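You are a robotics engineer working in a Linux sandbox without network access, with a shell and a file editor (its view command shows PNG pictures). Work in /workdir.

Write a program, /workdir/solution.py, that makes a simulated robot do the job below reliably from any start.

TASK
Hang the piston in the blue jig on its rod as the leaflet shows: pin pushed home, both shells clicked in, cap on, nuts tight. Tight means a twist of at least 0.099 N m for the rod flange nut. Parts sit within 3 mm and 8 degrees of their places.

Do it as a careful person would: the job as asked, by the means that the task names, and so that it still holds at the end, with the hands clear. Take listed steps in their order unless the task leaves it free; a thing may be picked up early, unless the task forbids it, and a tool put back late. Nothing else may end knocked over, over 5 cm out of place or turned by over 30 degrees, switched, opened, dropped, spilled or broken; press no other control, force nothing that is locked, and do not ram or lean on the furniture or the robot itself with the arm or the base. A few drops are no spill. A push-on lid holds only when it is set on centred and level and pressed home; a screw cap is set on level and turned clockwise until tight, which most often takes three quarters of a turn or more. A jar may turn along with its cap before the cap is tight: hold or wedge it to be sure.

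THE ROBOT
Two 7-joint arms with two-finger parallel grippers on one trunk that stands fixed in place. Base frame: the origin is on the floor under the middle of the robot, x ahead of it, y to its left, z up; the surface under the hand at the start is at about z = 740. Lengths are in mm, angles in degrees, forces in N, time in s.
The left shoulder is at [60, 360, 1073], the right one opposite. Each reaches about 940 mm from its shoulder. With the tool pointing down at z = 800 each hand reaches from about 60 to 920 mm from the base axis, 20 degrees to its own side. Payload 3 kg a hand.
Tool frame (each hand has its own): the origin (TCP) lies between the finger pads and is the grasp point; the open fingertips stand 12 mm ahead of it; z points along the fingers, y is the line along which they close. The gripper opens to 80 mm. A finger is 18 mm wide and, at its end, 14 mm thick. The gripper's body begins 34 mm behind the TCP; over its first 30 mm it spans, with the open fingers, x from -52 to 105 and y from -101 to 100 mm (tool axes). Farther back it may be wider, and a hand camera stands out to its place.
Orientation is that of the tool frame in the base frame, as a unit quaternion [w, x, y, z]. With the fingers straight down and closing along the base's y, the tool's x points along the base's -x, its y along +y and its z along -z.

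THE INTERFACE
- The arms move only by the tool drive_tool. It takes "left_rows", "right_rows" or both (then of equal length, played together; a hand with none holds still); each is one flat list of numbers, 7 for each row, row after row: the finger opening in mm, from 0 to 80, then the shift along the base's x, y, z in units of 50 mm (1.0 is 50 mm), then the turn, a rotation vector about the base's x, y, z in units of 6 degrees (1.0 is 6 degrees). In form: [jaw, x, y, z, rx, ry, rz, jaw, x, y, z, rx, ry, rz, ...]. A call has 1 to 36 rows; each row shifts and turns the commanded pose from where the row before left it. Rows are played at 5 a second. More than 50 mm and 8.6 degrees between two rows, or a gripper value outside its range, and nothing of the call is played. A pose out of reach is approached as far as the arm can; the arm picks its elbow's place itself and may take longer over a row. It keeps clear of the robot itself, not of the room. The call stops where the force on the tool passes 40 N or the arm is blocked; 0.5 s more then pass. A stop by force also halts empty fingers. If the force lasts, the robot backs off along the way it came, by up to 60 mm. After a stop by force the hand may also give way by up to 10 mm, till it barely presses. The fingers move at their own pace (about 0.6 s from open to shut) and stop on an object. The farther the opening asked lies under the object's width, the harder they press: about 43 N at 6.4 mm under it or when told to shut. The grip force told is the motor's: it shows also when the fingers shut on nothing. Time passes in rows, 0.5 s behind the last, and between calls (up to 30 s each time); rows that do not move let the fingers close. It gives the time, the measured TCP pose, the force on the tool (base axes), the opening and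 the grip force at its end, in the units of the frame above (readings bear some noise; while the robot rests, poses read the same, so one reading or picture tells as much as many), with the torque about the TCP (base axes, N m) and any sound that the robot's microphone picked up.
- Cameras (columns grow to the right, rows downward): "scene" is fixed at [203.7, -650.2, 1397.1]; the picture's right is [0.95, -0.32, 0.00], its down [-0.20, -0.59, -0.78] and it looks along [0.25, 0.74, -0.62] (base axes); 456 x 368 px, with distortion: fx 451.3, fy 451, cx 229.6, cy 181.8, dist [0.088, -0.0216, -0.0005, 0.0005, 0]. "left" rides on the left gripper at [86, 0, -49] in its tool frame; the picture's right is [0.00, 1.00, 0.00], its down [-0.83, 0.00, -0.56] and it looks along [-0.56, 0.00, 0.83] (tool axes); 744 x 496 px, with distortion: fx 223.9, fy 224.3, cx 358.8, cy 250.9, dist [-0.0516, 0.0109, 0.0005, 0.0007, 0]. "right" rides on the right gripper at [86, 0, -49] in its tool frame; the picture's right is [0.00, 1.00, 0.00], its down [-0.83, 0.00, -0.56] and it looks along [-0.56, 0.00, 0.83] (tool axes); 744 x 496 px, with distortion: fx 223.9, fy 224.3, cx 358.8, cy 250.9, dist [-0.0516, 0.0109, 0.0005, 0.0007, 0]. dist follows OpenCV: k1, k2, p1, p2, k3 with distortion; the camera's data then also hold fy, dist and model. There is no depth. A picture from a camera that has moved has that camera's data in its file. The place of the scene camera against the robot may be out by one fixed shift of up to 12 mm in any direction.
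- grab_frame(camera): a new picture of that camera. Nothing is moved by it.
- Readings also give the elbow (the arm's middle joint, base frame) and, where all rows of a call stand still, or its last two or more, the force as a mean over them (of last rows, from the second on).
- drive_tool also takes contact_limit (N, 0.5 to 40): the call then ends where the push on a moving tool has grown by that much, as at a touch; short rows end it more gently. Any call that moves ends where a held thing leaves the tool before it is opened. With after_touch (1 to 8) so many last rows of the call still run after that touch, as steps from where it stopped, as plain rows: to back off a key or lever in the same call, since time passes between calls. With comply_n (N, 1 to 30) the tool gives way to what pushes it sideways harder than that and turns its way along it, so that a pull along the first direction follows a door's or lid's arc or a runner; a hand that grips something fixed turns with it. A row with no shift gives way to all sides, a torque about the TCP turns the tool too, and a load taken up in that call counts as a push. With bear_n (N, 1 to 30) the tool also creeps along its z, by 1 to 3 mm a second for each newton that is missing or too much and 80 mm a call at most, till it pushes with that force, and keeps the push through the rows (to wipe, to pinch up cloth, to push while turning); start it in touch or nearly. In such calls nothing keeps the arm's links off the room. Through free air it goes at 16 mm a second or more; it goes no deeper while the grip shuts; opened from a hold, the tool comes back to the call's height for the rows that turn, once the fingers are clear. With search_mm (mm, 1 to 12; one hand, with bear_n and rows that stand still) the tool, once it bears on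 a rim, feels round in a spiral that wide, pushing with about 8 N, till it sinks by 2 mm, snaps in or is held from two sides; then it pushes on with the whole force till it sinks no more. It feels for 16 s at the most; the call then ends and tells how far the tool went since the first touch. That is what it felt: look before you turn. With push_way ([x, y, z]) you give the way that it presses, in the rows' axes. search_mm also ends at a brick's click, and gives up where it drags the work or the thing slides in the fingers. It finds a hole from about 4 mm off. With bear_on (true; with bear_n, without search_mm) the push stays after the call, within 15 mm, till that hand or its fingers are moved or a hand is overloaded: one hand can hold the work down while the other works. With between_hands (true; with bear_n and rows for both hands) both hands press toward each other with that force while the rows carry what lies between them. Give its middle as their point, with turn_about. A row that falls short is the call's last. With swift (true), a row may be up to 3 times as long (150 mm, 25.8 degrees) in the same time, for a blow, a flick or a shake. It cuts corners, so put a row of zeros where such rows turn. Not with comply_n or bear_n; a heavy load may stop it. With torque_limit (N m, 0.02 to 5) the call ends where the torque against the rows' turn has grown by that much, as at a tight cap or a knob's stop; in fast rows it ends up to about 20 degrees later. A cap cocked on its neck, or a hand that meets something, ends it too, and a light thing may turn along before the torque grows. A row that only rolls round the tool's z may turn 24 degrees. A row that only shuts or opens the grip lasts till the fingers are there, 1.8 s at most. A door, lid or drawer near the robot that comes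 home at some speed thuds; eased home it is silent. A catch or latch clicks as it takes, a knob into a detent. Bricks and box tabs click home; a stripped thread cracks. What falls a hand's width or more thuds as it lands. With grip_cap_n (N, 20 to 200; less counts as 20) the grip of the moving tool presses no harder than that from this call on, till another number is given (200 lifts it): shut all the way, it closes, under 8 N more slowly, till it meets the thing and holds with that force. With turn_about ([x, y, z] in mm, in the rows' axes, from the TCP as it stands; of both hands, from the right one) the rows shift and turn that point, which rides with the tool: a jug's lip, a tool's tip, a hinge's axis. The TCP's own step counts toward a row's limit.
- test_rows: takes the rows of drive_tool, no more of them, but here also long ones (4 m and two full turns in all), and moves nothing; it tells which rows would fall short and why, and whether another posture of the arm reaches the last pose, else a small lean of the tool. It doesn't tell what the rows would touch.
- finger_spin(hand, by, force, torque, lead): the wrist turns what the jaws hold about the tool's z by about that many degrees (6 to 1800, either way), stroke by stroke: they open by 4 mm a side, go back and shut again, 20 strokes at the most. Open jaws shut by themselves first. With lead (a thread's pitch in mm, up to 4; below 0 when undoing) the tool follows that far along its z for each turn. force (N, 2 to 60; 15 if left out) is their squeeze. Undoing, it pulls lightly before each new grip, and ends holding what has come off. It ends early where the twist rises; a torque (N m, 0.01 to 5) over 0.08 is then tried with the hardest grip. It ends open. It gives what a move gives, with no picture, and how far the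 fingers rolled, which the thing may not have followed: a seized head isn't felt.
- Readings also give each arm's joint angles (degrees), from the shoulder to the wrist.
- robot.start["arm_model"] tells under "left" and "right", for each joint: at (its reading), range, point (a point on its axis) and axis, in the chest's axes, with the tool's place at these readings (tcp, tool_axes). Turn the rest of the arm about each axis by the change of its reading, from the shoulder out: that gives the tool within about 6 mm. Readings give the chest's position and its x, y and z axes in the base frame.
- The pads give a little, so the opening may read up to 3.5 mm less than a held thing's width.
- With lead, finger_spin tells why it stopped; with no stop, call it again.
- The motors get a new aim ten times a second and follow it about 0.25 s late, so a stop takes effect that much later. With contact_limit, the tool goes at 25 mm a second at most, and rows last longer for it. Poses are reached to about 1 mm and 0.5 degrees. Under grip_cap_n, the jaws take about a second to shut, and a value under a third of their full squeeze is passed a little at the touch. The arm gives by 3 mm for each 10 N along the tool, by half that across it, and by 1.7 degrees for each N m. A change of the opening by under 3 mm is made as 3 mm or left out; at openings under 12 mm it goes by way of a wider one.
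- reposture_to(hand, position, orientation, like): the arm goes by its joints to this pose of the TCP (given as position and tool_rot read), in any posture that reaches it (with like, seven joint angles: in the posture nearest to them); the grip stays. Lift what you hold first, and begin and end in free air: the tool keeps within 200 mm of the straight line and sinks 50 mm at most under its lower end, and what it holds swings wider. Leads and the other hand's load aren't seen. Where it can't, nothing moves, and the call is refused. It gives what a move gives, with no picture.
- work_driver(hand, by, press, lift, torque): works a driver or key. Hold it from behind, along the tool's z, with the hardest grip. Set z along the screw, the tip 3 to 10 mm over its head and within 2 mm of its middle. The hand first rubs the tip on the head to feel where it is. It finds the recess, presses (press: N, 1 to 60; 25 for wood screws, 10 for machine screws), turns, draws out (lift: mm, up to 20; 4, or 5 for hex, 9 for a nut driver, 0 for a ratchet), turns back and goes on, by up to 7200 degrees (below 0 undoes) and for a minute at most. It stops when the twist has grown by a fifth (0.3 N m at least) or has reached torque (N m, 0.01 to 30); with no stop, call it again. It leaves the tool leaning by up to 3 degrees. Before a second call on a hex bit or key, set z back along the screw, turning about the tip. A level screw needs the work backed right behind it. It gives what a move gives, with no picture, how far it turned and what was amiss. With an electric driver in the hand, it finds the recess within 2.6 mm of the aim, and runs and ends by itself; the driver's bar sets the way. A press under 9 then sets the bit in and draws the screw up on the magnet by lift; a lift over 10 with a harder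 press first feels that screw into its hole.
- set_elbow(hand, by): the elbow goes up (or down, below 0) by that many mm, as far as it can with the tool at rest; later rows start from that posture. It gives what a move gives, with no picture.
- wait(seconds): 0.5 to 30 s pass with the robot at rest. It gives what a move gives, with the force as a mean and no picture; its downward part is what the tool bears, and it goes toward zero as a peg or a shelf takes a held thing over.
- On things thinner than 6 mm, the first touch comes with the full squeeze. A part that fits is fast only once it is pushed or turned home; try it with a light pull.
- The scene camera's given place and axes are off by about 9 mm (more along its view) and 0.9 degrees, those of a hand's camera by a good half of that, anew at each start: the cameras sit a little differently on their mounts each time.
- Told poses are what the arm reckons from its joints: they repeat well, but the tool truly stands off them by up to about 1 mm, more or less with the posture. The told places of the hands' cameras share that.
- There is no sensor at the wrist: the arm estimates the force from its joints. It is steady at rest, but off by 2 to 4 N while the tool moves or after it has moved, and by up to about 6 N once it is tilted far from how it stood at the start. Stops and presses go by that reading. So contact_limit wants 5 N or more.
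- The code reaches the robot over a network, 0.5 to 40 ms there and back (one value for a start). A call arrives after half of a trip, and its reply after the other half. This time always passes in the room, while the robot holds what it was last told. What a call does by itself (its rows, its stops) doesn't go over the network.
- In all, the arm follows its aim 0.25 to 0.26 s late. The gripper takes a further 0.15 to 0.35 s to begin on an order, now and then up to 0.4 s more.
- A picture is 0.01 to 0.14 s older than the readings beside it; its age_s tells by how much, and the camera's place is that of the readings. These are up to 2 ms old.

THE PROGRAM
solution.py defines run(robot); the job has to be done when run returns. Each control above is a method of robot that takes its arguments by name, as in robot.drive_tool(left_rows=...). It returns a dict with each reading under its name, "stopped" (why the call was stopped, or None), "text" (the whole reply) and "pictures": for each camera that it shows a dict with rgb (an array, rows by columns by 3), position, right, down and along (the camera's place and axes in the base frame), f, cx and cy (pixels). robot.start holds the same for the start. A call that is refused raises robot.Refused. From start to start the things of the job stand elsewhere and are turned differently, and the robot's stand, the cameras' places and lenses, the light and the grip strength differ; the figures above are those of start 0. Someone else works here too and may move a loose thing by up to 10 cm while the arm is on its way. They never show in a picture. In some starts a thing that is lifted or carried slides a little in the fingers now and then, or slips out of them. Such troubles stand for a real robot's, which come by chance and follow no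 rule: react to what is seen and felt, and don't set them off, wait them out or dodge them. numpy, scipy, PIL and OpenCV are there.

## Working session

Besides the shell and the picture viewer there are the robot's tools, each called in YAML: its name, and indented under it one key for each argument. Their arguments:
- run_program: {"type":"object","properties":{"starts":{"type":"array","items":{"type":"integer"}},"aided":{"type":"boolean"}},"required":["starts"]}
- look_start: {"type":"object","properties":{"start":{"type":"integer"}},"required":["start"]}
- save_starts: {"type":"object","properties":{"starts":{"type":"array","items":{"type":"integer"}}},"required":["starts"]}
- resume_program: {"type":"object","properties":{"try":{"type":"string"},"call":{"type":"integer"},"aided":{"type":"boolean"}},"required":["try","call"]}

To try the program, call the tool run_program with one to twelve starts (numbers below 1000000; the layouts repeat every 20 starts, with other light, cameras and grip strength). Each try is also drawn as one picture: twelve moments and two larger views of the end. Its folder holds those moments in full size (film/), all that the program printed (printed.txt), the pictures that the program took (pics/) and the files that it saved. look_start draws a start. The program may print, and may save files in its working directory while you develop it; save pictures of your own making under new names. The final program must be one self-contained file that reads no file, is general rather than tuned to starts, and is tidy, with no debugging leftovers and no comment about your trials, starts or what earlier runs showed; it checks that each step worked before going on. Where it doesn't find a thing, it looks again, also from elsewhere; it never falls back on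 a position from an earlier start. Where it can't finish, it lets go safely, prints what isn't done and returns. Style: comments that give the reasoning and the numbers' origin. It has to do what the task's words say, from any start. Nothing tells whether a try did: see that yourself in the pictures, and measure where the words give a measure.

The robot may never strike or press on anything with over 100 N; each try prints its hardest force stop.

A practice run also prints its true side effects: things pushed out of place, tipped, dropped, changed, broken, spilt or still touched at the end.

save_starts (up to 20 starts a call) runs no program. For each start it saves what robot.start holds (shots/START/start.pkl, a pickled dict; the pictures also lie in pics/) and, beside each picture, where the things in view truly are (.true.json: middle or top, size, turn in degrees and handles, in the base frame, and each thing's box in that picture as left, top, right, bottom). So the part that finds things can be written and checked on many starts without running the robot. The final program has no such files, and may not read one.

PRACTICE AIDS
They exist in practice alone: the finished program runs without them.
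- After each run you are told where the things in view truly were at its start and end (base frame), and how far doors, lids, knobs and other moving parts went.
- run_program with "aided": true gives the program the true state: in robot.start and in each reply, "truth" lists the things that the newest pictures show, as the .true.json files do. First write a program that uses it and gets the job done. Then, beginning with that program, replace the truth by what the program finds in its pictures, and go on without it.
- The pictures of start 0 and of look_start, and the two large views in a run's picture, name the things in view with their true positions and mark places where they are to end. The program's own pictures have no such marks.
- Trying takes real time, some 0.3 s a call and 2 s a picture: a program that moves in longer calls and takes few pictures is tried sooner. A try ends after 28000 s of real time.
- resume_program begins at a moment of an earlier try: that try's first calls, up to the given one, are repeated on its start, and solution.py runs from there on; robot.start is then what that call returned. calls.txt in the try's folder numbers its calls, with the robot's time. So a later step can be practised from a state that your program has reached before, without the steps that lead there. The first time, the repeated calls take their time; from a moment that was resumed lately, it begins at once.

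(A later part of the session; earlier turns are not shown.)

```bash
cd /workdir; cat src/c_kin.py src/d_vision.py
```

```text
# ---------------------------------------------------------------------------------------------
# Arm kinematics, from the arm model that the robot gives at the start
# ---------------------------------------------------------------------------------------------


class Chain:
    """Forward and inverse kinematics of one arm, for many postures at once."""

    def __init__(self, model, chest):
        self.at = np.array(model["at"], float)
        self.lo, self.hi = np.array(model["range"], float).T
        self.points = apply(chest, model["point"])
        self.axes = unit(np.array(model["axis"], float)) @ chest[:3, :3].T
        self.tool = chest @ pose(model["tcp"], squared(np.array(model["tool_axes"]).T))
        self.cross = np.cross(np.eye(3), self.axes[:, None])

    def forward(self, q):
        """Tool poses, and each joint's point and axis, for postures q (n x 7)."""
        a = np.radians(q - self.at)[:, :, None, None]
        turns = np.eye(3) + np.sin(a) * self.cross + (1 - np.cos(a)) * (self.cross @ self.cross)
        R, p = np.tile(np.eye(3), (len(q), 1, 1)), np.zeros((len(q), 3))
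        points, axes = np.empty((2, len(q), 7, 3))
        for j in range(7):
            points[:, j], axes[:, j] = R @ self.points[j] + p, R @ self.axes[j]
            R = R @ turns[:, j]
            p = points[:, j] - R @ self.points[j]
        T = np.tile(np.eye(4), (len(q), 1, 1))
        T[:, :3, :3], T[:, :3, 3] = R @ self.tool[:3, :3], R @ self.tool[:3, 3] + p
        return T, points, axes

    def strain(self, q):
        """How awkward postures are, and its slope: joints near their ends, a straight wrist."""
        u = (2 * q - self.lo - self.hi) / (self.hi - self.lo)
        straight = np.exp(-(q[:, 5] / 20) ** 2)
        cost = (u ** 8).sum(1) * 2 + 0.4 * (u[:, [0, 2, 4]] ** 2).sum(1) + straight
        slope = 16 * u ** 7
        slope[:, [0, 2, 4]] += 0.8 * u[:, [0, 2, 4]]
        slope *= 2 / (self.hi - self.lo)
        slope[:, 5] -= straight * q[:, 5] / 200
        return cost, slope

    def inverse(self, goals, q, rounds=45, ease=True):
        """Postures for the tool poses, from the seeds q, and which of them get there."""
        q = np.array(q, float)
        for k in range(rounds + 1):
            T, points, axes = self.forward(q)
            spin = Rotation.from_matrix(goals[:, :3, :3] @ T[:, :3, :3].transpose(0, 2, 1))
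            # 300 mm of shift weigh as much as one radian: about the length of a link.
            miss = np.c_[(goals[:, :3, 3] - T[:, :3, 3]) / 300, spin.as_rotvec()]
            if k == rounds:
                return q, norm(miss) < 0.004
            Jt = np.concatenate([np.cross(axes, T[:, None, :3, 3] - points) / 300, axes], 2)
            J = Jt.transpose(0, 2, 1)
            free = np.zeros_like(q)
            if ease and k < rounds - 6:
                free = np.clip(-25 * self.strain(q)[1], -0.15, 0.15)
            rest = miss[..., None] - J @ free[..., None]
            step = (Jt @ np.linalg.solve(J @ Jt + 0.002 * np.eye(6), rest))[..., 0] + free
            step /= np.maximum(1, np.abs(step).max(1, keepdims=True) / 0.4)
            q = np.clip(q + np.degrees(step), self.lo + 5, self.hi - 5)

    def reach(self, goals):
        """The easiest posture for each tool pose, and its strain (inf where none gets there)."""
        # The elbow upright or swung either way, and the last joint in either half of its range.
        seeds = np.array([[j1, 10, j3, 120, j5, 50, j7] for j7 in (-130, 30)
                          for j1, j3, j5 in ((15, 0, 0), (50, -40, 50), (10, 30, -80))], float)
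        q, there = self.inverse(np.repeat(goals, len(seeds), 0), np.tile(seeds, (len(goals), 1)))
        cost = self.strain(q)[0]
        cost[~there | (cost > 1.5)] = np.inf    # beyond that the joints leave no room to work
        best = np.arange(len(goals)) * len(seeds) + cost.reshape(-1, len(seeds)).argmin(1)
        return q[best], cost[best]

    def course(self, q0, q1):
        """Postures from q0 to q1, about 80 degrees apart, that keep the TCP on a straight line."""
        q = np.linspace(q0, q1, 2 + int(np.abs(q1 - q0).max() / 80))
        tools = self.forward(q)[0]
        tools[:, :3, 3] = np.linspace(tools[0, :3, 3], tools[-1, :3, 3], len(q))
        on_line, there = self.inverse(tools, q, 20, ease=False)
        return np.where(there[:, None], on_line, q)

    def balls(self, q):
        """Centres and radii of balls that cover the forearm and the wrist."""
        T, points, axes = self.forward(q)
        elbow, wrist, tcp, back = points[:, 3], points[:, 4], T[:, :3, 3], -T[:, :3, 2]
        centres = [wrist + s * (elbow - wrist) for s in (0, 0.2, 0.4, 0.7, 1)]
        # The forearm holds the wrist from one side, by a plate.
        centres += [centre - 72 * axes[:, 5] for centre in centres[:2]]
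        centres += [tcp + d * back for d in (130, 170, 210, 250)]
        return np.stack(centres, 1), np.array([55, 55, 60, 65, 75, 56, 50] + [50] * 4)


# ---------------------------------------------------------------------------------------------
# Room for the hand
# ---------------------------------------------------------------------------------------------

# The half of the hand at y >= 0 as boxes in the tool frame: a finger in three pieces (y from its
# pad), the gripper's body, the box on its back and the camera on its stalk.
HAND_LO = np.array([[-9, 0, -6], [-9.5, 6, -15], [-10.5, 9, -34],
                    [-25, 0, -135], [-52, 0, -95], [25, 0, -90]])
HAND_HI = np.array([[9, 14.4, 12.2], [9.5, 21, -6], [10.5, 26, -15],
                    [25, 104, -34], [-25, 18, -42], [107, 25, -35]])
IS_FINGER = np.array([1, 1, 1, 0, 0, 0])
SPARE = 4.5 * (1 - IS_FINGER)       # the body is measured less well than the fingers
FAR = 40.0                          # clearances are not told apart beyond this


def hand_boxes(count, shut, opened):
    """The hand's boxes with the fingers anywhere between two openings, for `count` poses."""
    lo, hi = (np.tile(corner, (count, 1, 1)) for corner in (HAND_LO, HAND_HI))
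    lo[..., 1] += np.outer(np.broadcast_to(shut, count) / 2, IS_FINGER)
    hi[..., 1] += np.outer(np.broadcast_to(opened, count) / 2, IS_FINGER)
    return lo, hi


def hand_height(tools, opened):
    """The z of the hand's lowest point at each tool pose."""
    lo, hi = hand_boxes(len(tools), 0, opened)
    up = tools[:, None, 2, :3].copy()
    up[..., 1] = -np.abs(up[..., 1])
    return (tools[:, None, 2, 3] + np.minimum(up * lo, up * hi).sum(2) - SPARE).min(1)


class Room:
    """What is in the way at one moment: a cloud of points, and all that is under a floor."""

    def __init__(self, floor, bodies):
        self.floor = floor
        self.points = np.vstack([apply(b.T, b.solid.skin) for b in bodies] + [[0, 0, -1000]])
        self.tree = cKDTree(self.points)

    def for_hand(self, tools, shut, opened, swept=0.0):
        """The hand's distance from the points at each pose, and over `swept` mm back along z."""
        lo, hi = hand_boxes(len(tools), shut, opened)
        lo[..., 2] -= swept
        clear = np.full(len(tools), FAR)
        for i, tool in enumerate(tools):
            centre = apply(tool, (0, 0, -70 - swept / 2))
            near = self.tree.query_ball_point(centre, 125 + FAR + swept / 2)
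            if near:
                P = (self.points[near] - tool[:3, 3]) @ tool[:3, :3]
                P[:, 1] = np.abs(P[:, 1])
                out = np.maximum(np.maximum(lo[i, :, None] - P, P - hi[i, :, None]), 0)
                clear[i] = min(FAR, (np.sqrt((out * out).sum(2).min(1)) - SPARE).min())
        return clear

    def for_balls(self, centres, radii=0.0):
        """Clearance of each set of balls (or points) from the points and the floor."""
        distance = self.tree.query(centres, distance_upper_bound=FAR + np.max(radii))[0]
        return np.minimum((np.minimum(distance, centres[..., 2] - self.floor) - radii).min(-1), FAR)


# ---------------------------------------------------------------------------------------------
# Pictures, and fitting the solids' edges to them
# ---------------------------------------------------------------------------------------------


class Body:
    """A pose to be fitted, with the solid that shows it.

    The prior says how far it is expected from where it starts: three shifts and three turns in
    the axes `frame`, about the point `pivot` of the solid. With no prior it stays as it is.
    A held body's pose is in the tool's frame.
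    """

    def __init__(self, solid, T, prior=None, frame=np.eye(3), pivot=(0, 0, 0), held=False):
        self.solid, self.T, self.home, self.held = solid, T.copy(), T.copy(), held
        self.prior = None if prior is None else np.array(prior, float)
        self.frame, self.pivot = frame[:3, :3], np.array(pivot, float)
        self.score = 0.0

    def placed(self, view):
        return view.tool @ self.T if self.held else self.T

    def again(self, nudge=np.zeros(6)):
        """A copy to be fitted anew from where this one has got to, or from a step beside."""
        copy = Body(self.solid, self.T, self.prior, self.frame, self.pivot, self.held)
        copy.step(np.asarray(nudge, float))
        return copy

    def offset(self):
        moved = apply(self.T, self.pivot) - apply(self.home, self.pivot)
        return np.r_[moved @ self.frame, turn_of(self.T @ inv(self.home)) @ self.frame]

    def step(self, d):
        centre = apply(self.T, self.pivot)
        change = pose(centre + self.frame @ d[:3], turn(self.frame @ d[3:])) @ pose(-centre)
        self.T = change @ self.T


def doubled(v):
    """Flat vectors at twice their angle, and with their length squared."""
    x, y = v[..., 0], v[..., 1]
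    return np.stack([x * x - y * y, 2 * x * y], -1)


def told_camera(picture):
    axes = np.array([picture[k] for k in ("right", "down", "along")], float).T
    return pose(picture["position"], squared(axes))


class View:
    """One picture of a hand camera. The mount (a Body) holds that camera's error."""

    def __init__(self, picture, tool, opening, mount):
        self.told, self.tool, self.opening, self.mount = told_camera(picture), tool, opening, mount
        self.focal = np.array([picture["f"], picture.get("fy", picture["f"])])
        self.middle = np.array([picture["cx"], picture["cy"]])
        self.dist = np.array(picture.get("dist", np.zeros(5)), float)
        rgb = picture["rgb"].astype(np.float32)
        # A common brightness, so that one scale of edge strength serves every exposure.
        self.rgb = cv2.GaussianBlur(rgb * (125 / max(np.percentile(rgb, 75), 30)), (0, 0), 0.6)
        self.size = np.array(rgb.shape[1::-1])
        self.hand = Body(hand_solid(opening), np.eye(4), held=True)
        # Each pixel's edge as a vector at twice its angle: the two sides of a thin wall add up,
        # and speckles cancel. Its length goes from 0 for grain (slope 1) to 1 (slope over 10).
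        slopes = [cv2.Sobel(self.rgb, cv2.CV_32F, *d, scale=1 / 8) for d in ((1, 0), (0, 1))]
        edges = doubled(np.stack(slopes, -1)).sum(2)
        self.edges = edges / (norm(edges) + 25)[..., None]

    @property
    def camera(self):
        return self.told @ self.mount.T

    def pixels(self, X):
        """Where points in the camera's frame appear."""
        z = np.maximum(X[..., 2], 1e-3)
        x, y = np.clip(X[..., 0] / z, -3, 3), np.clip(X[..., 1] / z, -3, 3)
        k1, k2, p1, p2, k3 = self.dist
        r = x * x + y * y
        g = 1 + r * (k1 + r * (k2 + r * k3))
        bent = np.stack([x * g + 2 * p1 * x * y + p2 * (r + 2 * x * x),
                         y * g + p1 * (r + 2 * y * y) + 2 * p2 * x * y], -1)
        return bent * self.focal + self.middle

    def project(self, P):
        return self.pixels(apply(inv(self.camera), P))

    def inside(self, uv, margin=5):
        return ((uv > margin) & (uv < self.size - 1 - margin)).all(-1)

    def sample(self, uv, image=None):
        u, v = (np.atleast_2d(uv[..., k]).astype(np.float32) for k in (0, 1))
        return cv2.remap(self.rgb if image is None else image, u, v, cv2.INTER_LINEAR)

    def shows(self, P, screens):
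        """Which of the points (base frame) are in the picture and behind none of the screens."""
        keep = self.inside(self.project(P))
        for screen in screens:
            i, back = np.flatnonzero(keep), inv(screen.placed(self))
            keep[i] = ~screen.solid.hides(apply(back, P[i]), apply(back, self.camera[:3, 3]))
        return keep

    def uncovered(self, screens):
        """A mask that is 0 where the picture shows the hand or one of the screens, else 1."""
        mask = np.ones(self.rgb.shape[:2], np.uint8)
        share = np.arange(4)[:, None] / 4      # the lens bends long edges, so they are cut up
        for screen in (*screens, self.hand):
            to_camera = inv(self.camera) @ screen.placed(self)
            for faces in (f for p in screen.solid.prisms if not p.floor for f in p.faces()):
                X = apply(to_camera, faces)
                X = X[X[..., 2].min(1) > 5, :, None]
                for face in self.pixels(X + share * (np.roll(X, -1, 1) - X)):
                    cv2.fillPoly(mask, [face.reshape(-1, 2).round().astype(np.int32)], 0)
        return cv2.erode(mask, np.ones((5, 5), np.uint8), borderValue=0).astype(np.float32)

    def edge_near(self, uv, normal, reach):
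        """Offset along the normal and strength of the likeliest edge within reach pixels."""
        at = np.arange(-reach - 1, reach + 1.01, 0.5)
        line = uv[:, None] + at[:, None] * normal[:, None]
        aside = (normal[:, ::-1] * (1, -1))[:, None]
        profile = sum(self.sample(line + k * aside) for k in (-1, 0, 1)) / 3
        slope = norm(profile[:, 2:] - profile[:, :-2])
        left, mid, right = slope[:, :-2], slope[:, 1:-1], slope[:, 2:]
        merit = ((mid > left) & (mid >= right)) * np.sqrt(mid) * np.exp(-(at[2:-2] / reach) ** 2)
        best = np.arange(len(uv)), merit.argmax(1)
        a, b, c = left[best], mid[best], right[best]
        offset = at[2:-2][best[1]] + 0.25 * (a - c) / np.minimum(a - 2 * b + c, -1e-6)
        return np.clip(offset, -reach, reach), b * (merit[best] > 0)


def edge_points(body, view, others, spacing=1.8):
    """Points of the body's edges that the view should show: own place, pixel and normal there."""
    T, solid = body.placed(view), body.solid
    eye = apply(inv(T), view.camera[:3, 3])
    P, along = solid.outline(eye, spacing * norm(eye - solid.middle) / view.focal[0])
    screens = [b for b in others if b is not body] + [view.hand] * bool(solid.prisms)
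    keep = view.shows(apply(T, P), screens)
    P, along = P[keep], along[keep]
    uv = view.project(apply(T, P))
    return P, uv, unit(view.project(apply(T, P + 0.1 * along)) - uv)[:, ::-1] * (1, -1)


def match_edges(body, view, others, reach):
    """Edge points of the body, the picture's edges nearest to them, normals and weights."""
    P, uv, normal = edge_points(body, view, others)
    if len(P) < 3:
        return None
    offset, strength = view.edge_near(uv, normal, reach)
    found = uv + normal * offset[:, None]
    parallel = np.clip((unit(view.sample(found, view.edges)[0]) * doubled(normal)).sum(1), 0, 1)
    # Grain gives slopes of about 2 a pixel; from 14 on an edge counts in full.
    return P, found, normal, np.clip((strength - 2.5) / 11.5, 0, 1) * np.sqrt(parallel)


def agreement(body, views, screens, masks=None):
    """How well the pictures show the body's edges: 0.4 to 0.7 if it is there, else under 0.4.

    Edges that cross the body's own count against it. Where a mask is 0 nothing counts for it.
    """
    total, count = 0.0, 20      # a handful of points may lie on edges by chance
    for k, view in enumerate(views):
        _, uv, normal = edge_points(body, view, screens)
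        if len(uv):
            along = (view.sample(uv, view.edges)[0] * doubled(normal)).sum(1)
            total += along @ view.sample(uv, masks[k])[0] if masks else along.sum()
            count += len(uv)
    return float(total / count)


def fit(bodies, views, reaches=(5, 3, 2, 1.5), screens=(), mounts=()):
    """Move the bodies (and camera mounts) till their edges lie on the pictures' edges.

    Leaves each body's agreement with the pictures in its score. Returns the first body.
    """
    free = [b for b in (*bodies, *mounts) if b.prior is not None]
    slot = {id(b): slice(6 * k, 6 * k + 6) for k, b in enumerate(free)}
    for reach in reaches:
        matches = [(b, v, m) for b in bodies for v in views
                   for m in [match_edges(b, v, (*bodies, *screens), reach)] if m]
        for _ in range(3):
            H, g = np.zeros((6 * len(free),) * 2), np.zeros(6 * len(free))
            for b, v, (P, uv, normal, weight) in matches:
                T, camera = b.placed(v), v.camera
                W = apply(T, P)
                X = apply(inv(camera), W)
                now = v.pixels(X)
                miss = ((now - uv) * normal).sum(1)
                slope = np.stack([((v.pixels(X + d) - now) * normal).sum(1)
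                                  for d in np.eye(3) * 0.05], 1) / 0.05
                J = np.zeros((len(P), len(g)))
                if id(b) in slot:
                    world = slope @ camera[:3, :3].T
                    axes = v.tool[:3, :3] @ b.frame if b.held else b.frame
                    lever = np.radians(np.cross(W - apply(T, b.pivot), world))
                    J[:, slot[id(b)]] = np.c_[world @ axes, lever @ axes]
                if id(v.mount) in slot:
                    axes = v.mount.T[:3, :3].T
                    lever = np.radians(np.cross(X, slope))
                    J[:, slot[id(v.mount)]] = -np.c_[slope @ axes, lever @ axes]
                # Neighbouring points err together, so each counts as if good to a pixel only.
                w = weight / (1 + (miss / (0.3 * reach)) ** 2)
                H += (J.T * w) @ J
                g += J.T @ (w * miss)
            for b in free:
                s = slot[id(b)]
                H[s, s] += np.diag(b.prior ** -2)
                g[s] += b.offset() / b.prior ** 2
            change = np.linalg.solve(H, -g)
            for b in free:
                b.step(change[slot[id(b)]])
    for b in bodies:
        b.score = agreement(b, views, (*bodies, *screens))
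    return bodies[0]


def refit(body, views, screens, nudges=()):
    """Fit the body anew. Starts that are nudged off it, either way, win only if clearly better."""
    same = fit([body.again()], views, (4, 2.5, 1.5), screens)
    others = [fit([body.again(sign * np.array(nudge))], views, (6, 4, 2.5, 1.5), screens)
              for nudge in nudges for sign in (1, -1)]
    return max([same, *others], key=lambda b: b.score + 0.03 * (b is same))


def hemisphere(count):
    """Evenly spread directions with z >= 0 (a golden spiral)."""
    z, a = (np.arange(count) + 0.5) / count, np.arange(count) * 2.39996
    return np.c_[np.sqrt(1 - z * z) * np.cos(a), np.sqrt(1 - z * z) * np.sin(a), z]


class Search:
    """Looks for one solid in a patch of the room (centre, half sizes in x and y).

    The pictures' edges are carried into grids at several heights over the bench, or over the
    floors that lie on it. An edge that truly lies at a grid's height falls on the same cells
    from all sides, so the solid is found by sliding its edge points over these grids.
    """

    # Edge directions are rounded to these: level ones every 15 degrees, and sloping ones.
    DIRECTIONS = np.vstack([np.c_[arc(1, 0, 165, 12), np.zeros(12)], hemisphere(36)[8:]])

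    def __init__(self, solid, views, masks, centre, half, cell, floors=()):
        self.solid, self.views, self.cell, self.layers, self.tensors = solid, views, cell, {}, {}
        self.shape = (2 * np.array(half) / cell).astype(int) + 1
        self.grid = np.stack([*np.indices(self.shape) * cell, np.zeros(self.shape)], -1)
        self.grid += np.asarray(centre, float) - (*half, 0)
        cells = self.grid.reshape(-1, 3)
        for body, prism in ((b, p) for b in floors for p in b.solid.prisms if p.floor):
            cells[prism.contains(apply(inv(body.T), cells)[:, :2]), 2] = centre[2] + prism.hi
        self.margin = int(norm(solid.a - solid.middle).max() / cell) + 2
        self.images = []
        for view, clear in zip(views, masks):
            # Edges are widened to half a cell, or they would fall between the cells.
            blur = 0.45 * cell * view.focal[0] / norm(view.camera[:3, 3] - centre)
            edges = cv2.GaussianBlur(view.edges * clear[..., None], (0, 0), blur)
            self.images.append(np.dstack([edges, clear]))

    def tensor(self, level):
        """Q for each cell, such that d Q d says how well an edge along d is seen there."""
        if level not in self.tensors:
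            total, count = 0, 0
            for view, image in zip(self.views, self.images):
                X = apply(inv(view.camera) @ shift(0, 0, level * self.cell), self.grid)
                X = X.astype(np.float32)
                c, s, clear = np.moveaxis(view.sample(view.pixels(X), image), -1, 0)
                x, y = (X[..., k] / np.maximum(X[..., 2], 1) for k in (0, 1))
                # Near pictures count more: they show finer detail.
                weight = (X[..., 2] > 20) / (1 + (X * X).sum(-1) / 350 ** 2)
                c, s = (k * weight / np.sqrt(1 + x * x + y * y) for k in (c, s))
                xz, yz, zz = c * x + s * y, s * x - c * y, c * (y * y - x * x) - 2 * s * x * y
                R = view.camera[:3, :3].astype(np.float32)
                total += np.stack([-c, -s, xz, -s, c, yz, xz, yz, zz], -1) @ np.kron(R, R).T
                count += weight * clear
            # A place that hardly any picture shows gets little evidence.
            self.tensors[level] = total / (count + 0.1 * len(self.views))[..., None]
        return self.tensors[level]

    def layer(self, level, k):
        if (level, k) not in self.layers:
            d = self.DIRECTIONS[k]
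            seen = self.tensor(level) @ np.outer(d, d).ravel().astype(np.float32)
            self.layers[level, k] = np.pad(seen, self.margin)
        return self.layers[level, k]

    def places(self, rest, yaws, count=3, lifts=(0,), points=70):
        """The best (strength, pose) with the solid lying as in `rest`, or `lifts` cells higher."""
        rest = shift(*-apply(rest, self.solid.middle)[:2], 0) @ rest
        # The template holds what is seen from above and from four sides, 30 degrees off.
        eyes = apply(inv(rest), np.vstack([[0, 0, 400], np.c_[circle(200, n=4), [350] * 4]]))
        step = 10 * len(self.solid.outline(eyes[1], 2.0)[0]) / points
        P, along = map(np.vstack, zip(*[self.solid.outline(eye, step, (k + 0.5) / 5)
                                        for k, eye in enumerate(eyes)]))
        best, which = np.full(self.shape, -99, np.float32), np.zeros(self.shape, int)
        poses, (w, h) = [], self.shape
        for yaw in yaws:
            T = rz(yaw) @ rest
            cells = np.round(apply(T, P) / self.cell).astype(int) + (self.margin, self.margin, 0)
            kinds = np.abs(along @ T[:3, :3].T @ self.DIRECTIONS.T).argmax(1)
            for lift in lifts:
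                score = np.zeros(self.shape, np.float32)
                for (i, j, level), k in zip(cells.tolist(), kinds.tolist()):
                    score += self.layer(level + lift, k)[i:i + w, j:j + h]
                np.putmask(which, score > best, len(poses))
                np.maximum(best, score, out=best)
                poses.append(shift(0, 0, lift * self.cell) @ T)
        peaks = np.argwhere(best == ndimage.maximum_filter(best, 7))
        peaks = peaks[np.argsort(-best[tuple(peaks.T)])[:count]]
        return [(float(best[i, j]) / len(P), pose(self.grid[i, j]) @ poses[which[i, j]])
                for i, j in peaks]


def mount_from_pads(view):
    """The camera's shift on its mount (up to 20 mm) under which the finger pads lie on edges."""
    to_camera = inv(view.told) @ view.tool
    P, along = pad_solid(view.opening).outline(inv(to_camera)[:3, 3], 2.0)
    X = apply(to_camera, P)
    wanted = -doubled(unit(view.pixels(apply(to_camera, P + 0.1 * along)) - view.pixels(X)))
    edges = cv2.GaussianBlur(view.edges, (0, 0), 0.8)
    across = np.arange(-16, 17)
    shifts = np.stack(np.meshgrid(across, across, np.arange(-20, 21, 1.5)), -1).reshape(-1, 3)
    merit = (view.sample(view.pixels(X - shifts[:, None]), edges) * wanted).sum((1, 2))
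    return pose(shifts[merit.argmax()])


def warmth(shell, views, screens):
    """How much redder than blue a shell's faces look: copper 0.25 to 0.4, silver under 0.1."""
    wall = np.vstack([arc(r, -160, -20, 9) for r in (SADDLE, LINING)])
    P = apply(shell.T, np.c_[np.zeros(len(wall)), wall])
    seen = [v.sample(v.project(P))[0][v.shows(P, [shell, v.hand, *screens])] for v in views]
    rgb = np.vstack(seen)
    return float(np.median((rgb[:, 0] - rgb[:, 2]) / (rgb.sum(1) + 20))) if len(rgb) else 0.0
```

```bash
cd /workdir; cat src/e_kinds.py src/f_scene.py src/g_arm.py
```

```text
# ---------------------------------------------------------------------------------------------
# How the parts can lie and be held
# ---------------------------------------------------------------------------------------------

TIGHTEST = 0.8          # least clearance of the hand: the arm is only good to about that
STAND_OFF = 45.0        # the hand comes in and goes out along its z over this distance
LET_GO = 8.0            # the jaws open by this much to let go
MOVE = 10.0             # the cost of picking a part up once; a strained posture costs 2 to 4
TIP_EDGE = shift(8.75, 0, -12.2)    # the TCP, from the tips' edge away from the camera
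DOWN = ry(180)          # the tool pointing down, its camera toward the robot

# How far a fit may move a part that lies flat, one that may roll, and one that leans on something.
FLAT, ROLLING = (4, 4, 0.3, 0.05, 0.05, 10), (4, 4, 0.3, 15, 0.05, 10)
LEANING, SEATED = (5, 5, 5, 15, 15, 15), (2, 2, 3, 3, 3, 5)

# A grip: the tool's pose in the part's frame. Only a final one can bring the part to its place.
Grip = namedtuple("Grip", "T width cost final")
# A way of lying, with the poses from which the part falls into it: (turn off it, height, cost).
Rest = namedtuple("Rest", "T prior drops", defaults=(FLAT, ()))


def grips(point, axis, leans, depth, width, cost=0.0, final=False, aside=0.0):
    """Grips that close along one axis of the part, with the camera on either side.

    The point lies `depth` ahead of the TCP. At a lean of 180 the tool comes from the part's +z
    (from its -y when it closes along z).
    """
    across = {"x": rz(90), "y": np.eye(4), "z": rx(90)}[axis]
    return [Grip(shift(*point) @ across @ ry(lean) @ shift(aside, 0, -depth) @ rz(side),
                 width, cost, final) for lean in leans for side in (0, 180)]


class Kind:
    """A sort of part.

    Its twins are the turns that leave it as it was. The jaws come at it `slack` wider than it
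    is. It is searched for in grids of `cell` mm.
    """

    def __init__(self, solid, twins, all_grips, rests, slack, cell=1.5):
        self.solid, self.twins, self.slack, self.cell = solid, np.array(twins), slack, cell
        # Leave out the grips in which the part itself would reach the gripper's body.
        itself = Room(-np.inf, [Body(solid, np.eye(4))])
        usable = [g for g in all_grips if itself.for_hand(g.T[None], 200, 200)[0] > 0]
        self.grips = np.array([twin @ g.T for g in usable for twin in twins])
        self.width, self.cost, self.final = (np.repeat(x, len(twins))
                                             for x in list(zip(*usable))[1:])
        self.rests = [rest._replace(
            T=solid.grounded(rest.T),
            drops=[(shift(0, 0, height) @ solid.grounded(off @ rest.T), height, cost)
                   for off, height, cost in [(np.eye(4), 0, 0), *rest.drops]]) for rest in rests]
        # Which grips take the part out of each way of lying, and at what cost they leave it there.
        self.takes = np.array([self.off_bench(rest.T, slack) for rest in self.rests])
        self.leaves = np.array([
            np.min([self.any_twin(np.where(self.off_bench(T, LET_GO), cost, np.inf))
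                    for T, _, cost in rest.drops], 0) for rest in self.rests])

    def off_bench(self, T, slack):
        return hand_height(T @ self.grips, self.width + slack) >= TIGHTEST

    def any_twin(self, costs):
        """Once the part is held, a grip is as good as the best of its twins."""
        return np.repeat(costs.reshape(-1, len(self.twins)).min(1), len(self.twins))

    def route(self, finals, home=None):
        """What is still to pay from each way of lying, and from each grip by putting it down.

        The route ends with one of the grips that have a cost in `finals`, or lying as `home`.
        """
        to_go = np.where(np.arange(len(self.rests)) == home, 0, np.inf)
        for _ in range(len(self.rests) + 1):
            after = (self.leaves + to_go[:, None]).min(0)
            by_grip = MOVE + self.cost + np.minimum(after, finals)
            to_go = np.minimum(to_go, np.where(self.takes, by_grip, np.inf).min(1))
        return to_go, after

    @cached_property
    def tilts(self):
        """Poses for the ways it may lean on something low, about 16 degrees apart."""
        ups = []
        for up in np.vstack([hemisphere(80), -hemisphere(80)]):
            if not ups or (self.twins[:, :3, :3] @ up @ np.transpose(ups)).max() < 0.98:
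                ups.append(up)
        turns = [turn(unit(np.cross(up, (0, 0, 1))) * angle(up, (0, 0, 1))) for up in ups]
        poses = [self.solid.grounded(pose(R=R)) for R in turns]
        return [T for T in poses if apply(T, self.solid.middle)[2] < 45]


HALF_TURN = [np.eye(4), rz(180)]

# The rod is held across its shank. With the camera on the small end's side, a lean of 122 keeps
# the camera over the bench when the rod stands; on the other side, 108 keeps it off the studs.
ROD_KIND = Kind(ROD, HALF_TURN, [
    *grips((0, 0, 57), "y", [122], 6, 22.8, 0.5, final=True),
    *grips((0, 0, 62), "y", [108], 5, 23.3, final=True),
    *grips((0, 0, 62), "y", [55, 90], 7, 23.3),
    *grips((0, 0, 0), "y", [55, 90, 125], 7, 27, 3),
], [Rest(ry(90))], slack=18, cell=2.5)

# The pin is held by its last 9 mm, so that most of it can enter the piston.
PIN_KIND = Kind(PIN, [flip @ rx(a) for flip in HALF_TURN for a in range(0, 360, 15)], [
    *grips((-30, 0, 8), "y", [153], 0, 18, final=True),
    *grips((-29, 0, 8), "y", [160], 0, 18, 0.5, final=True),
    *grips((-20, 0, 0), "y", [90, 135], 8, 18),
    *grips((0, 0, 0), "y", [180], 6, 18),
], [Rest(np.eye(4)), Rest(ry(90))], slack=24)

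# A shell can only be fitted while held by the edges of one end, and these are only free when it
# lies on its back. From its edge it is tipped over, held across its ends; the camera's stalk
# keeps that turn 16 degrees short, and it falls the rest. It settles rolled by 11 degrees.
SHELL_OVERLAP = 5.5
SHELL_KIND = Kind(SHELL, HALF_TURN, [
    *grips((0, 21.4, -0.8), "x", [180], 12.2 - SHELL_OVERLAP, 18, final=True),
    *grips((0, 21.4, -0.8), "x", [169, 191], 12.2 - SHELL_OVERLAP, 18, 0.5, final=True),
    *grips((-13, 0, -1), "y", [138], 0, 45),
    *grips((-10, 0, -3), "y", [90], 0, 45),
    *grips((-12, 0, -2), "y", [55, 70, 115], 0, 45, 0.5),
    *grips((0, 0, -3), "y", [180], 7, 45),
    *grips((0, 0, -21.4), "x", [0, 45], 6, 18, 0.5),
    *[g._replace(T=rx(a) @ g.T) for a in range(-60, 61, 30)
      for g in grips((-3, 0, -21.4), "z", [60, 90, 120], 7, 2, 1.0)],
], [Rest(ry(90)),
    Rest(rx(11), ROLLING, [(ry(16) @ rx(-11), 0, 0.5), (rx(94), 0, 3)]),
    Rest(rx(180))], slack=13)

# The cap is held at one lug, the pads a little toward the side they come from. It is turned over
# in two quarter turns, standing on its end in between.
CAP_KIND = Kind(CAP, HALF_TURN, [
    *[g for lean in range(0, 360, 12)
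      for g in grips((0, 30, 14 - 3 * np.cos(np.radians(lean))), "x", [lean], 4, 22,
                     final=abs(lean - 180) <= 48)],
    *grips((0, 31, 14), "z", range(0, 360, 15), 8, CAP_HEIGHT, 0.5),
], [Rest(rx(180)), Rest(rx(90)), Rest(np.eye(4)), Rest(ry(90))], slack=14, cell=2.0)
BORE_UP = 0

# A nut that lies on its side or on its head is tipped by 62 degrees, past its balance at about
# 50. It is so small that it has to be held in a corner of the pads for that.
NUT_KIND = Kind(NUT, [rz(a) for a in range(0, 360, 60)], [
    *grips((0, 0, 6), "y", [180], 9.2, 13, final=True),
    *[g for lean, off in product((160, 145), (-4, -10.5))
      for g in grips((off, 0, 1.8), "y", [lean], 12.2, 13, 1, aside=-9)],
    *grips((0, 0, 6), "y", [0], 9.2, 15),
    *grips((0, 0, 6), "x", [90], 9.2, 15),
    *[g for aside in (-5.5, 5.5) for g in grips((0, 0, 6), "x", [40, 130], 8.9, 15, aside=aside)],
], [*[Rest(T, FLAT, [(rx(a), 3, 1) for a in (-28, 28)]) for T in (np.eye(4), rx(90))],
    Rest(rx(180))], slack=16)


# ---------------------------------------------------------------------------------------------
# What is known of the bench
# ---------------------------------------------------------------------------------------------

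TOLD_BENCH = 740.0      # the height that the robot's description gives
OVER_ALL = 270.0        # nothing on the bench is taller than the leaflet
DOUBTFUL, SURE = 0.33, 0.45     # scores: true fits seldom lie under the one, false over the other


class Setback(Exception):
    """Something went wrong in a way from which the step can be tried again."""


class Part:
    def __init__(self, name, kind, copper=None):
        self.name, self.kind, self.solid, self.copper = name, kind, kind.solid, copper
        self.body = None    # where it lies, or how it is held; None while it is lost
        self.last = None    # the point where it was lost
        self.seat = self.route = None   # where it is to go and how, once it is its turn

    @property
    def middle(self):
        return apply(self.body.T, self.solid.middle)

    def lying(self, T, prior):
        level = rz(np.degrees(np.arctan2(T[1, 0], T[0, 0])))
        return Body(self.solid, T, prior, level, self.solid.middle)

    def looks_like(self, body, views, screens):
        """The two shells differ only in colour."""
        return self.copper is None or self.copper == (warmth(body, views, screens) > 0.16)

    def lose(self, tool=np.eye(4)):
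        self.last, self.body = apply(tool, self.middle), None


class Scene:
    """The things that stay where they are (the growing assembly too), and the loose parts."""

    def __init__(self, parts):
        self.floor = TOLD_BENCH + OVER_ALL      # till the jig is found
        self.fixed, self.loose = {}, list(parts)
        self.decoys = []    # what passed for a part from afar, but not from near

    def bodies(self, *without):
        known = [*self.fixed.values(), *(part.body for part in self.loose)]
        return [b for b in known if b and b not in without]

    def room(self, *without):
        return Room(self.floor, [b for b in self.bodies(*without) if not b.held])

    def beside_jig(self, dx, dy, dz=0.0):
        return self.fixed["jig"].T[:3, 3] + (dx, dy, dz)

    def on_bench(self, point):
        """Well away from its edges, which run 245 mm before the jig and 305 mm to its left."""
        dx, dy, _ = point - self.beside_jig(0, 0)
        return dx > -205 and dy < 260

    def find_jig(self, view):
        """Look for the jig, roughly, in one picture from high up."""
        centre = 600, view.camera[1, 3], TOLD_BENCH
        search = Search(JIG, [view], [view.uncovered([])], centre, (330, 330), 3.0)
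        strength, T = search.places(np.eye(4), range(-20, 21, 4), points=150)[0]
        if strength < 0.18:     # other things on the bench reach 0.17 at most
            return False
        self.floor = TOLD_BENCH
        # Till it is seen, the leaflet is taken to stand as near behind the jig as it can.
        self.fixed = {"jig": Body(JIG, T), "piston": Body(PISTON, T @ shift(0, 0, BORE_HEIGHT)),
                      "leaflet": Body(LEAFLET, shift(125, 0, 0) @ pose(T[:3, 3])),
                      "neighbour": Body(NEIGHBOUR, pose(T[:3, 3]))}
        return True

    def calibrate(self, views):
        """Fit the jig, the piston and the cameras' mounts together.

        The finger pads fix each camera's shift, and the jig seen from all sides its turn.
        """
        mounts = list({id(view.mount): view.mount for view in views}.values())
        pads = Body(pad_solid(views[0].opening), np.eye(4), held=True)
        jig = Body(JIG, self.fixed["jig"].T, (10, 10, 2, 0.01, 0.01, 3))
        fit([jig, pads], views, (6, 4, 3, 2), [self.fixed["piston"]], mounts)
        # The pictures give the height to about 1 mm; a told height that agrees is the better one.
        if abs(jig.T[2, 3] - TOLD_BENCH) < 3:
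            jig.T[2, 3] = TOLD_BENCH
        jig = Body(JIG, jig.T, (3, 3, 0.01, 0.01, 0.01, 1))
        piston = Body(PISTON, jig.T @ shift(0, 0, BORE_HEIGHT), (1, 1, 0.3, 0.01, 0.01, 2))
        fit([jig, piston, pads], views, (3, 2, 1.5), mounts=mounts)
        self.floor = jig.T[2, 3]
        self.fixed.update(jig=jig, piston=piston)
        return min(jig.score, piston.score) > DOUBTFUL

    def find_fixtures(self, views):
        """Find the leaflet, the tray and the pin's board, which the hands have to keep off."""
        for name, solid, centre, half, cell, yaws in (
                ("leaflet", LEAFLET, (180, 0), (150, 200), 4.0, range(-30, 31, 2)),
                ("tray", TRAY, (-20, -100), (260, 440), 3.0, range(0, 180, 4)),
                ("board", BOARD, (-20, -50), (260, 360), 2.5, range(0, 360, 3))):
            screens = self.bodies(self.fixed.get(name))
            masks = [view.uncovered(screens) for view in views]
            search = Search(solid, views, masks, self.beside_jig(*centre), half, cell)
            found = [(strength, fit([Body(solid, T, FLAT)], views, (5, 3, 2), screens))
                     for strength, T in search.places(np.eye(4), yaws, points=90)]
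            best = max(found, key=lambda f: f[0] + f[1].score / 2)[1]
            if best.score > DOUBTFUL:
                self.fixed[name] = best

    def take_stock(self, views):
        """Look in pictures of the whole work place for the fixtures, and for each lost part."""
        self.find_fixtures(views)
        for part in self.loose:
            if part.body is None:
                self.locate(part, views, self.beside_jig(-20, -50), (260, 360))

    def expected(self, part):
        """Where the part is likely to be, each pose with a bonus over what a search finds."""
        guesses = []
        if part.body:
            guesses.append((part.body.again(), 0.04 if part.body.prior[2] < LEANING[2] else -0.06))
        if part.seat and part.body is None and part.last is not None:
            # One that slipped out right over its seat may have fallen into it.
            T = part.seat.at(max(part.seat.stop, 0))
            if norm((part.last - apply(T, part.solid.middle))[:2]) < 15:
                guesses.append((Body(part.solid, T, SEATED, T), 0.04))
        if part.kind is PIN_KIND and "board" in self.fixed:
            # The pin mirrors what is round it, so its edges mislead; its rails are more exact.
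            board = self.fixed["board"].T
            guesses += [(Body(PIN, board @ shift(x, 0, 0) @ PIN_ON_BOARD, (4, *[0.01] * 5), board),
                         0.15) for x in range(-15, 16, 5)]
        return guesses

    def locate(self, part, views, centre, half):
        """Find the part within half (x, y) of the centre; tell whether it was found."""
        kind, screens = part.kind, self.bodies(part.body) + self.decoys
        masks = [view.uncovered(screens) for view in views]
        centre = np.r_[centre[:2], self.floor]
        radius = norm(part.solid.a - part.solid.middle).max()

        def search(cell, rests, lifts, count):
            grid = Search(part.solid, views, masks, centre, half, cell, self.fixed.values())
            yaws = np.arange(0, 360, np.degrees(2 * cell / radius))     # two cells at the far end
            places = [(strength + bonus / 2, part.lying(T, prior), bonus)
                      for rest, prior, bonus in rests
                      for strength, T in grid.places(rest, yaws, 3, lifts)]
            return [place[1:] for place in sorted(places, key=lambda p: -p[0])[:count]]

        def judge(guesses):
            for body, bonus in guesses:
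                fit([body], views, (4, 2.5, 1.5), screens)
                # Searched guesses could borrow the edges of other things.
                if bonus < 0.04:
                    body.score = agreement(body, views, screens, masks)
                if body.score > DOUBTFUL and part.looks_like(body, views, screens):
                    yield body.score + bonus, body

        near = [(body, bonus) for body, bonus in self.expected(part)
                if (np.abs(apply(body.T, part.solid.middle) - centre)[:2] < half).all()]
        # The first way of lying is the usual one.
        level = [(rest.T, rest.prior, -0.04 * (k > 0)) for k, rest in enumerate(kind.rests)]
        guesses = near + search(kind.cell, level, [0], 6)
        found = list(judge(guesses))
        if max([merit for merit, _ in found], default=0) < SURE:
            # It may lean on something, or lie on the board or the jig's plate.
            leaning = [(T, LEANING, -0.08) for T in [rest.T for rest in kind.rests] + kind.tilts]
            found += judge([(part.lying(body.T, LEANING), -0.08) for body, _ in guesses[:3]]
                           + search(kind.cell + 1, leaning, range(5), 10))
        if found:
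            body = part.body = max(found, key=lambda f: f[0])[1]
            # The pictures' heights are good to 1 mm; what the part lies on is known better.
            lowest, start = (apply(T, part.solid.skin)[:, 2].min() for T in (body.T, body.home))
            body.T[2, 3] += max(self.floor, start if body.prior[2] < 1 else lowest) - lowest
        return bool(found)


# ---------------------------------------------------------------------------------------------
# One arm
# ---------------------------------------------------------------------------------------------

TOUCH = 8.0     # a touch: the force reading wanders by up to 6 N when the tool is tilted


class Arm:
    """Moves in absolute poses. `aim` follows the commanded pose, from which rows are counted."""

    def __init__(self, robot, side, readings):
        self.robot, self.side, self.readings = robot, side, readings
        self.sign = 1 if side == "left" else -1
        chest = pose(readings["chest position"], squared(np.array(readings["chest axes"]).T))
        self.chain = Chain(readings["arm_model"][side], chest)
        self.mount = Body(None, np.eye(4), (6, 6, 6, 0.7, 0.7, 0.7))
        self.tool_in_camera = inv(told_camera(readings["pictures"][side])) @ self.tool
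        self.aim, self.jaw, self.parked = self.tool, 80.0, False
        self.part, self.held_width = None, 0.0
        self.way_out = None     # a free pose, while the hand is in among things
        self.heard = ""

    @property
    def tool(self):
        w, *xyz = self.readings[self.side + "_tool_rot"]
        R = Rotation.from_quat([*xyz, w]).as_matrix()
        return pose(self.readings[self.side + "_position"], R)

    @property
    def joints(self):
        return np.array(self.readings[self.side + "_joint angles"], float)

    @property
    def width(self):
        return float(self.readings[self.side + "_width"])

    def call(self, control, **arguments):
        """Run one of the robot's controls, and return why it stopped ("" if it did not)."""
        try:
            reply = getattr(self.robot, control)(**arguments)
        except self.robot.Refused as refusal:
            return f"refused: {refusal}"
        self.readings.update(reply)
        self.heard += str(reply.get("heard", ""))
        stopped = reply["stopped"] or ""
        if self.part and ("left the tool" in stopped or self.width < self.held_width / 2):
            part, self.part, self.aim = self.part, None, self.tool
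            part.lose(self.tool)
            raise Setback(f"the {part.name} slipped out of the fingers")
        return stopped

    def drive(self, row, count=1, **options):
        rows = [float(x) for x in (self.jaw, *row)] * count
        return self.call("drive_tool", **{self.side + "_rows": rows}, **options)

    def look(self):
        picture = self.robot.grab_frame(camera=self.side)["pictures"][self.side]
        # The arm may still creep a little after a move; the picture's own data are the newest.
        return View(picture, told_camera(picture) @ self.tool_in_camera, self.width, self.mount)

    def set_jaw(self, opening):
        self.jaw = float(np.clip(opening, 0, 80))
        if abs(self.width - self.jaw) > 1.5:
            self.drive(np.zeros(6))

    def line(self, goal, step, **options):
        """Rows along the straight way to the goal; 8 degrees a row is just under the limit."""
        start = self.aim
        d, w = goal[:3, 3] - start[:3, 3], turn_of(goal @ inv(start))
        count = int(np.ceil(max(norm(d) / step, norm(w) / 8, 1)))
        self.aim = goal
        for done in range(0, count, 36):
            stopped = self.drive(np.r_[d / 50, w / 6] / count, min(36, count - done), **options)
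            if "as much as was asked" in stopped:
                # After a touch the commanded pose lies on the line, as far along as the tool.
                share = np.clip((self.tool[:3, 3] - start[:3, 3]) @ d / (d @ d + 1e-6), 0, 1)
                self.aim = pose(start[:3, 3] + share * d, turn(share * w) @ start[:3, :3])
                return True
            if stopped:
                self.aim = self.tool
                if "contact_limit" in options and "passed its limit" in stopped:
                    return True
                raise Setback(f"the {self.side} arm was stopped ({stopped[:80]})")
        return False

    def glide(self, goal):
        """Straight through free air. The arm lands within 1 mm; a wider miss is made good once."""
        for limit in (1.6, 4.0):
            self.line(goal, 25 if self.part else 40)
            if np.max(gap(self.tool, goal)) < limit:
                return
            self.aim = self.tool
        raise Setback(f"the {self.side} arm fell short")

    def creep(self, goal, force=TOUCH, step=4.0):
        """Slowly toward the goal; tell whether a touch of that force ended the move."""
        return self.line(goal, step, contact_limit=force)

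    def swing(self, goal, posture):
        """By the joints; tell whether the robot found a way."""
        x, y, z, w = Rotation.from_matrix(goal[:3, :3]).as_quat().tolist()
        stopped = self.call("reposture_to", hand=self.side, position=goal[:3, 3].tolist(),
                            orientation=[w, x, y, z], like=posture.tolist())
        there = not stopped and np.max(gap(self.tool, goal)) < 5
        self.aim = goal if there else self.tool
        return there

    def withdraw(self):
        if self.way_out is not None:
            goal, self.way_out = self.way_out, None
            self.glide(goal)

    def clearance(self, room, tools):
        """The least room that the hand and what it holds have at any of these poses."""
        least = min(room.for_hand(tools, self.width, self.width).min(),
                    hand_height(tools, self.width).min() - room.floor)
        if self.part:
            skin = apply(self.part.body.T, self.part.solid.skin[::3])
            least = min(least, room.for_balls(apply_all(tools, skin)).min())
        return least
```

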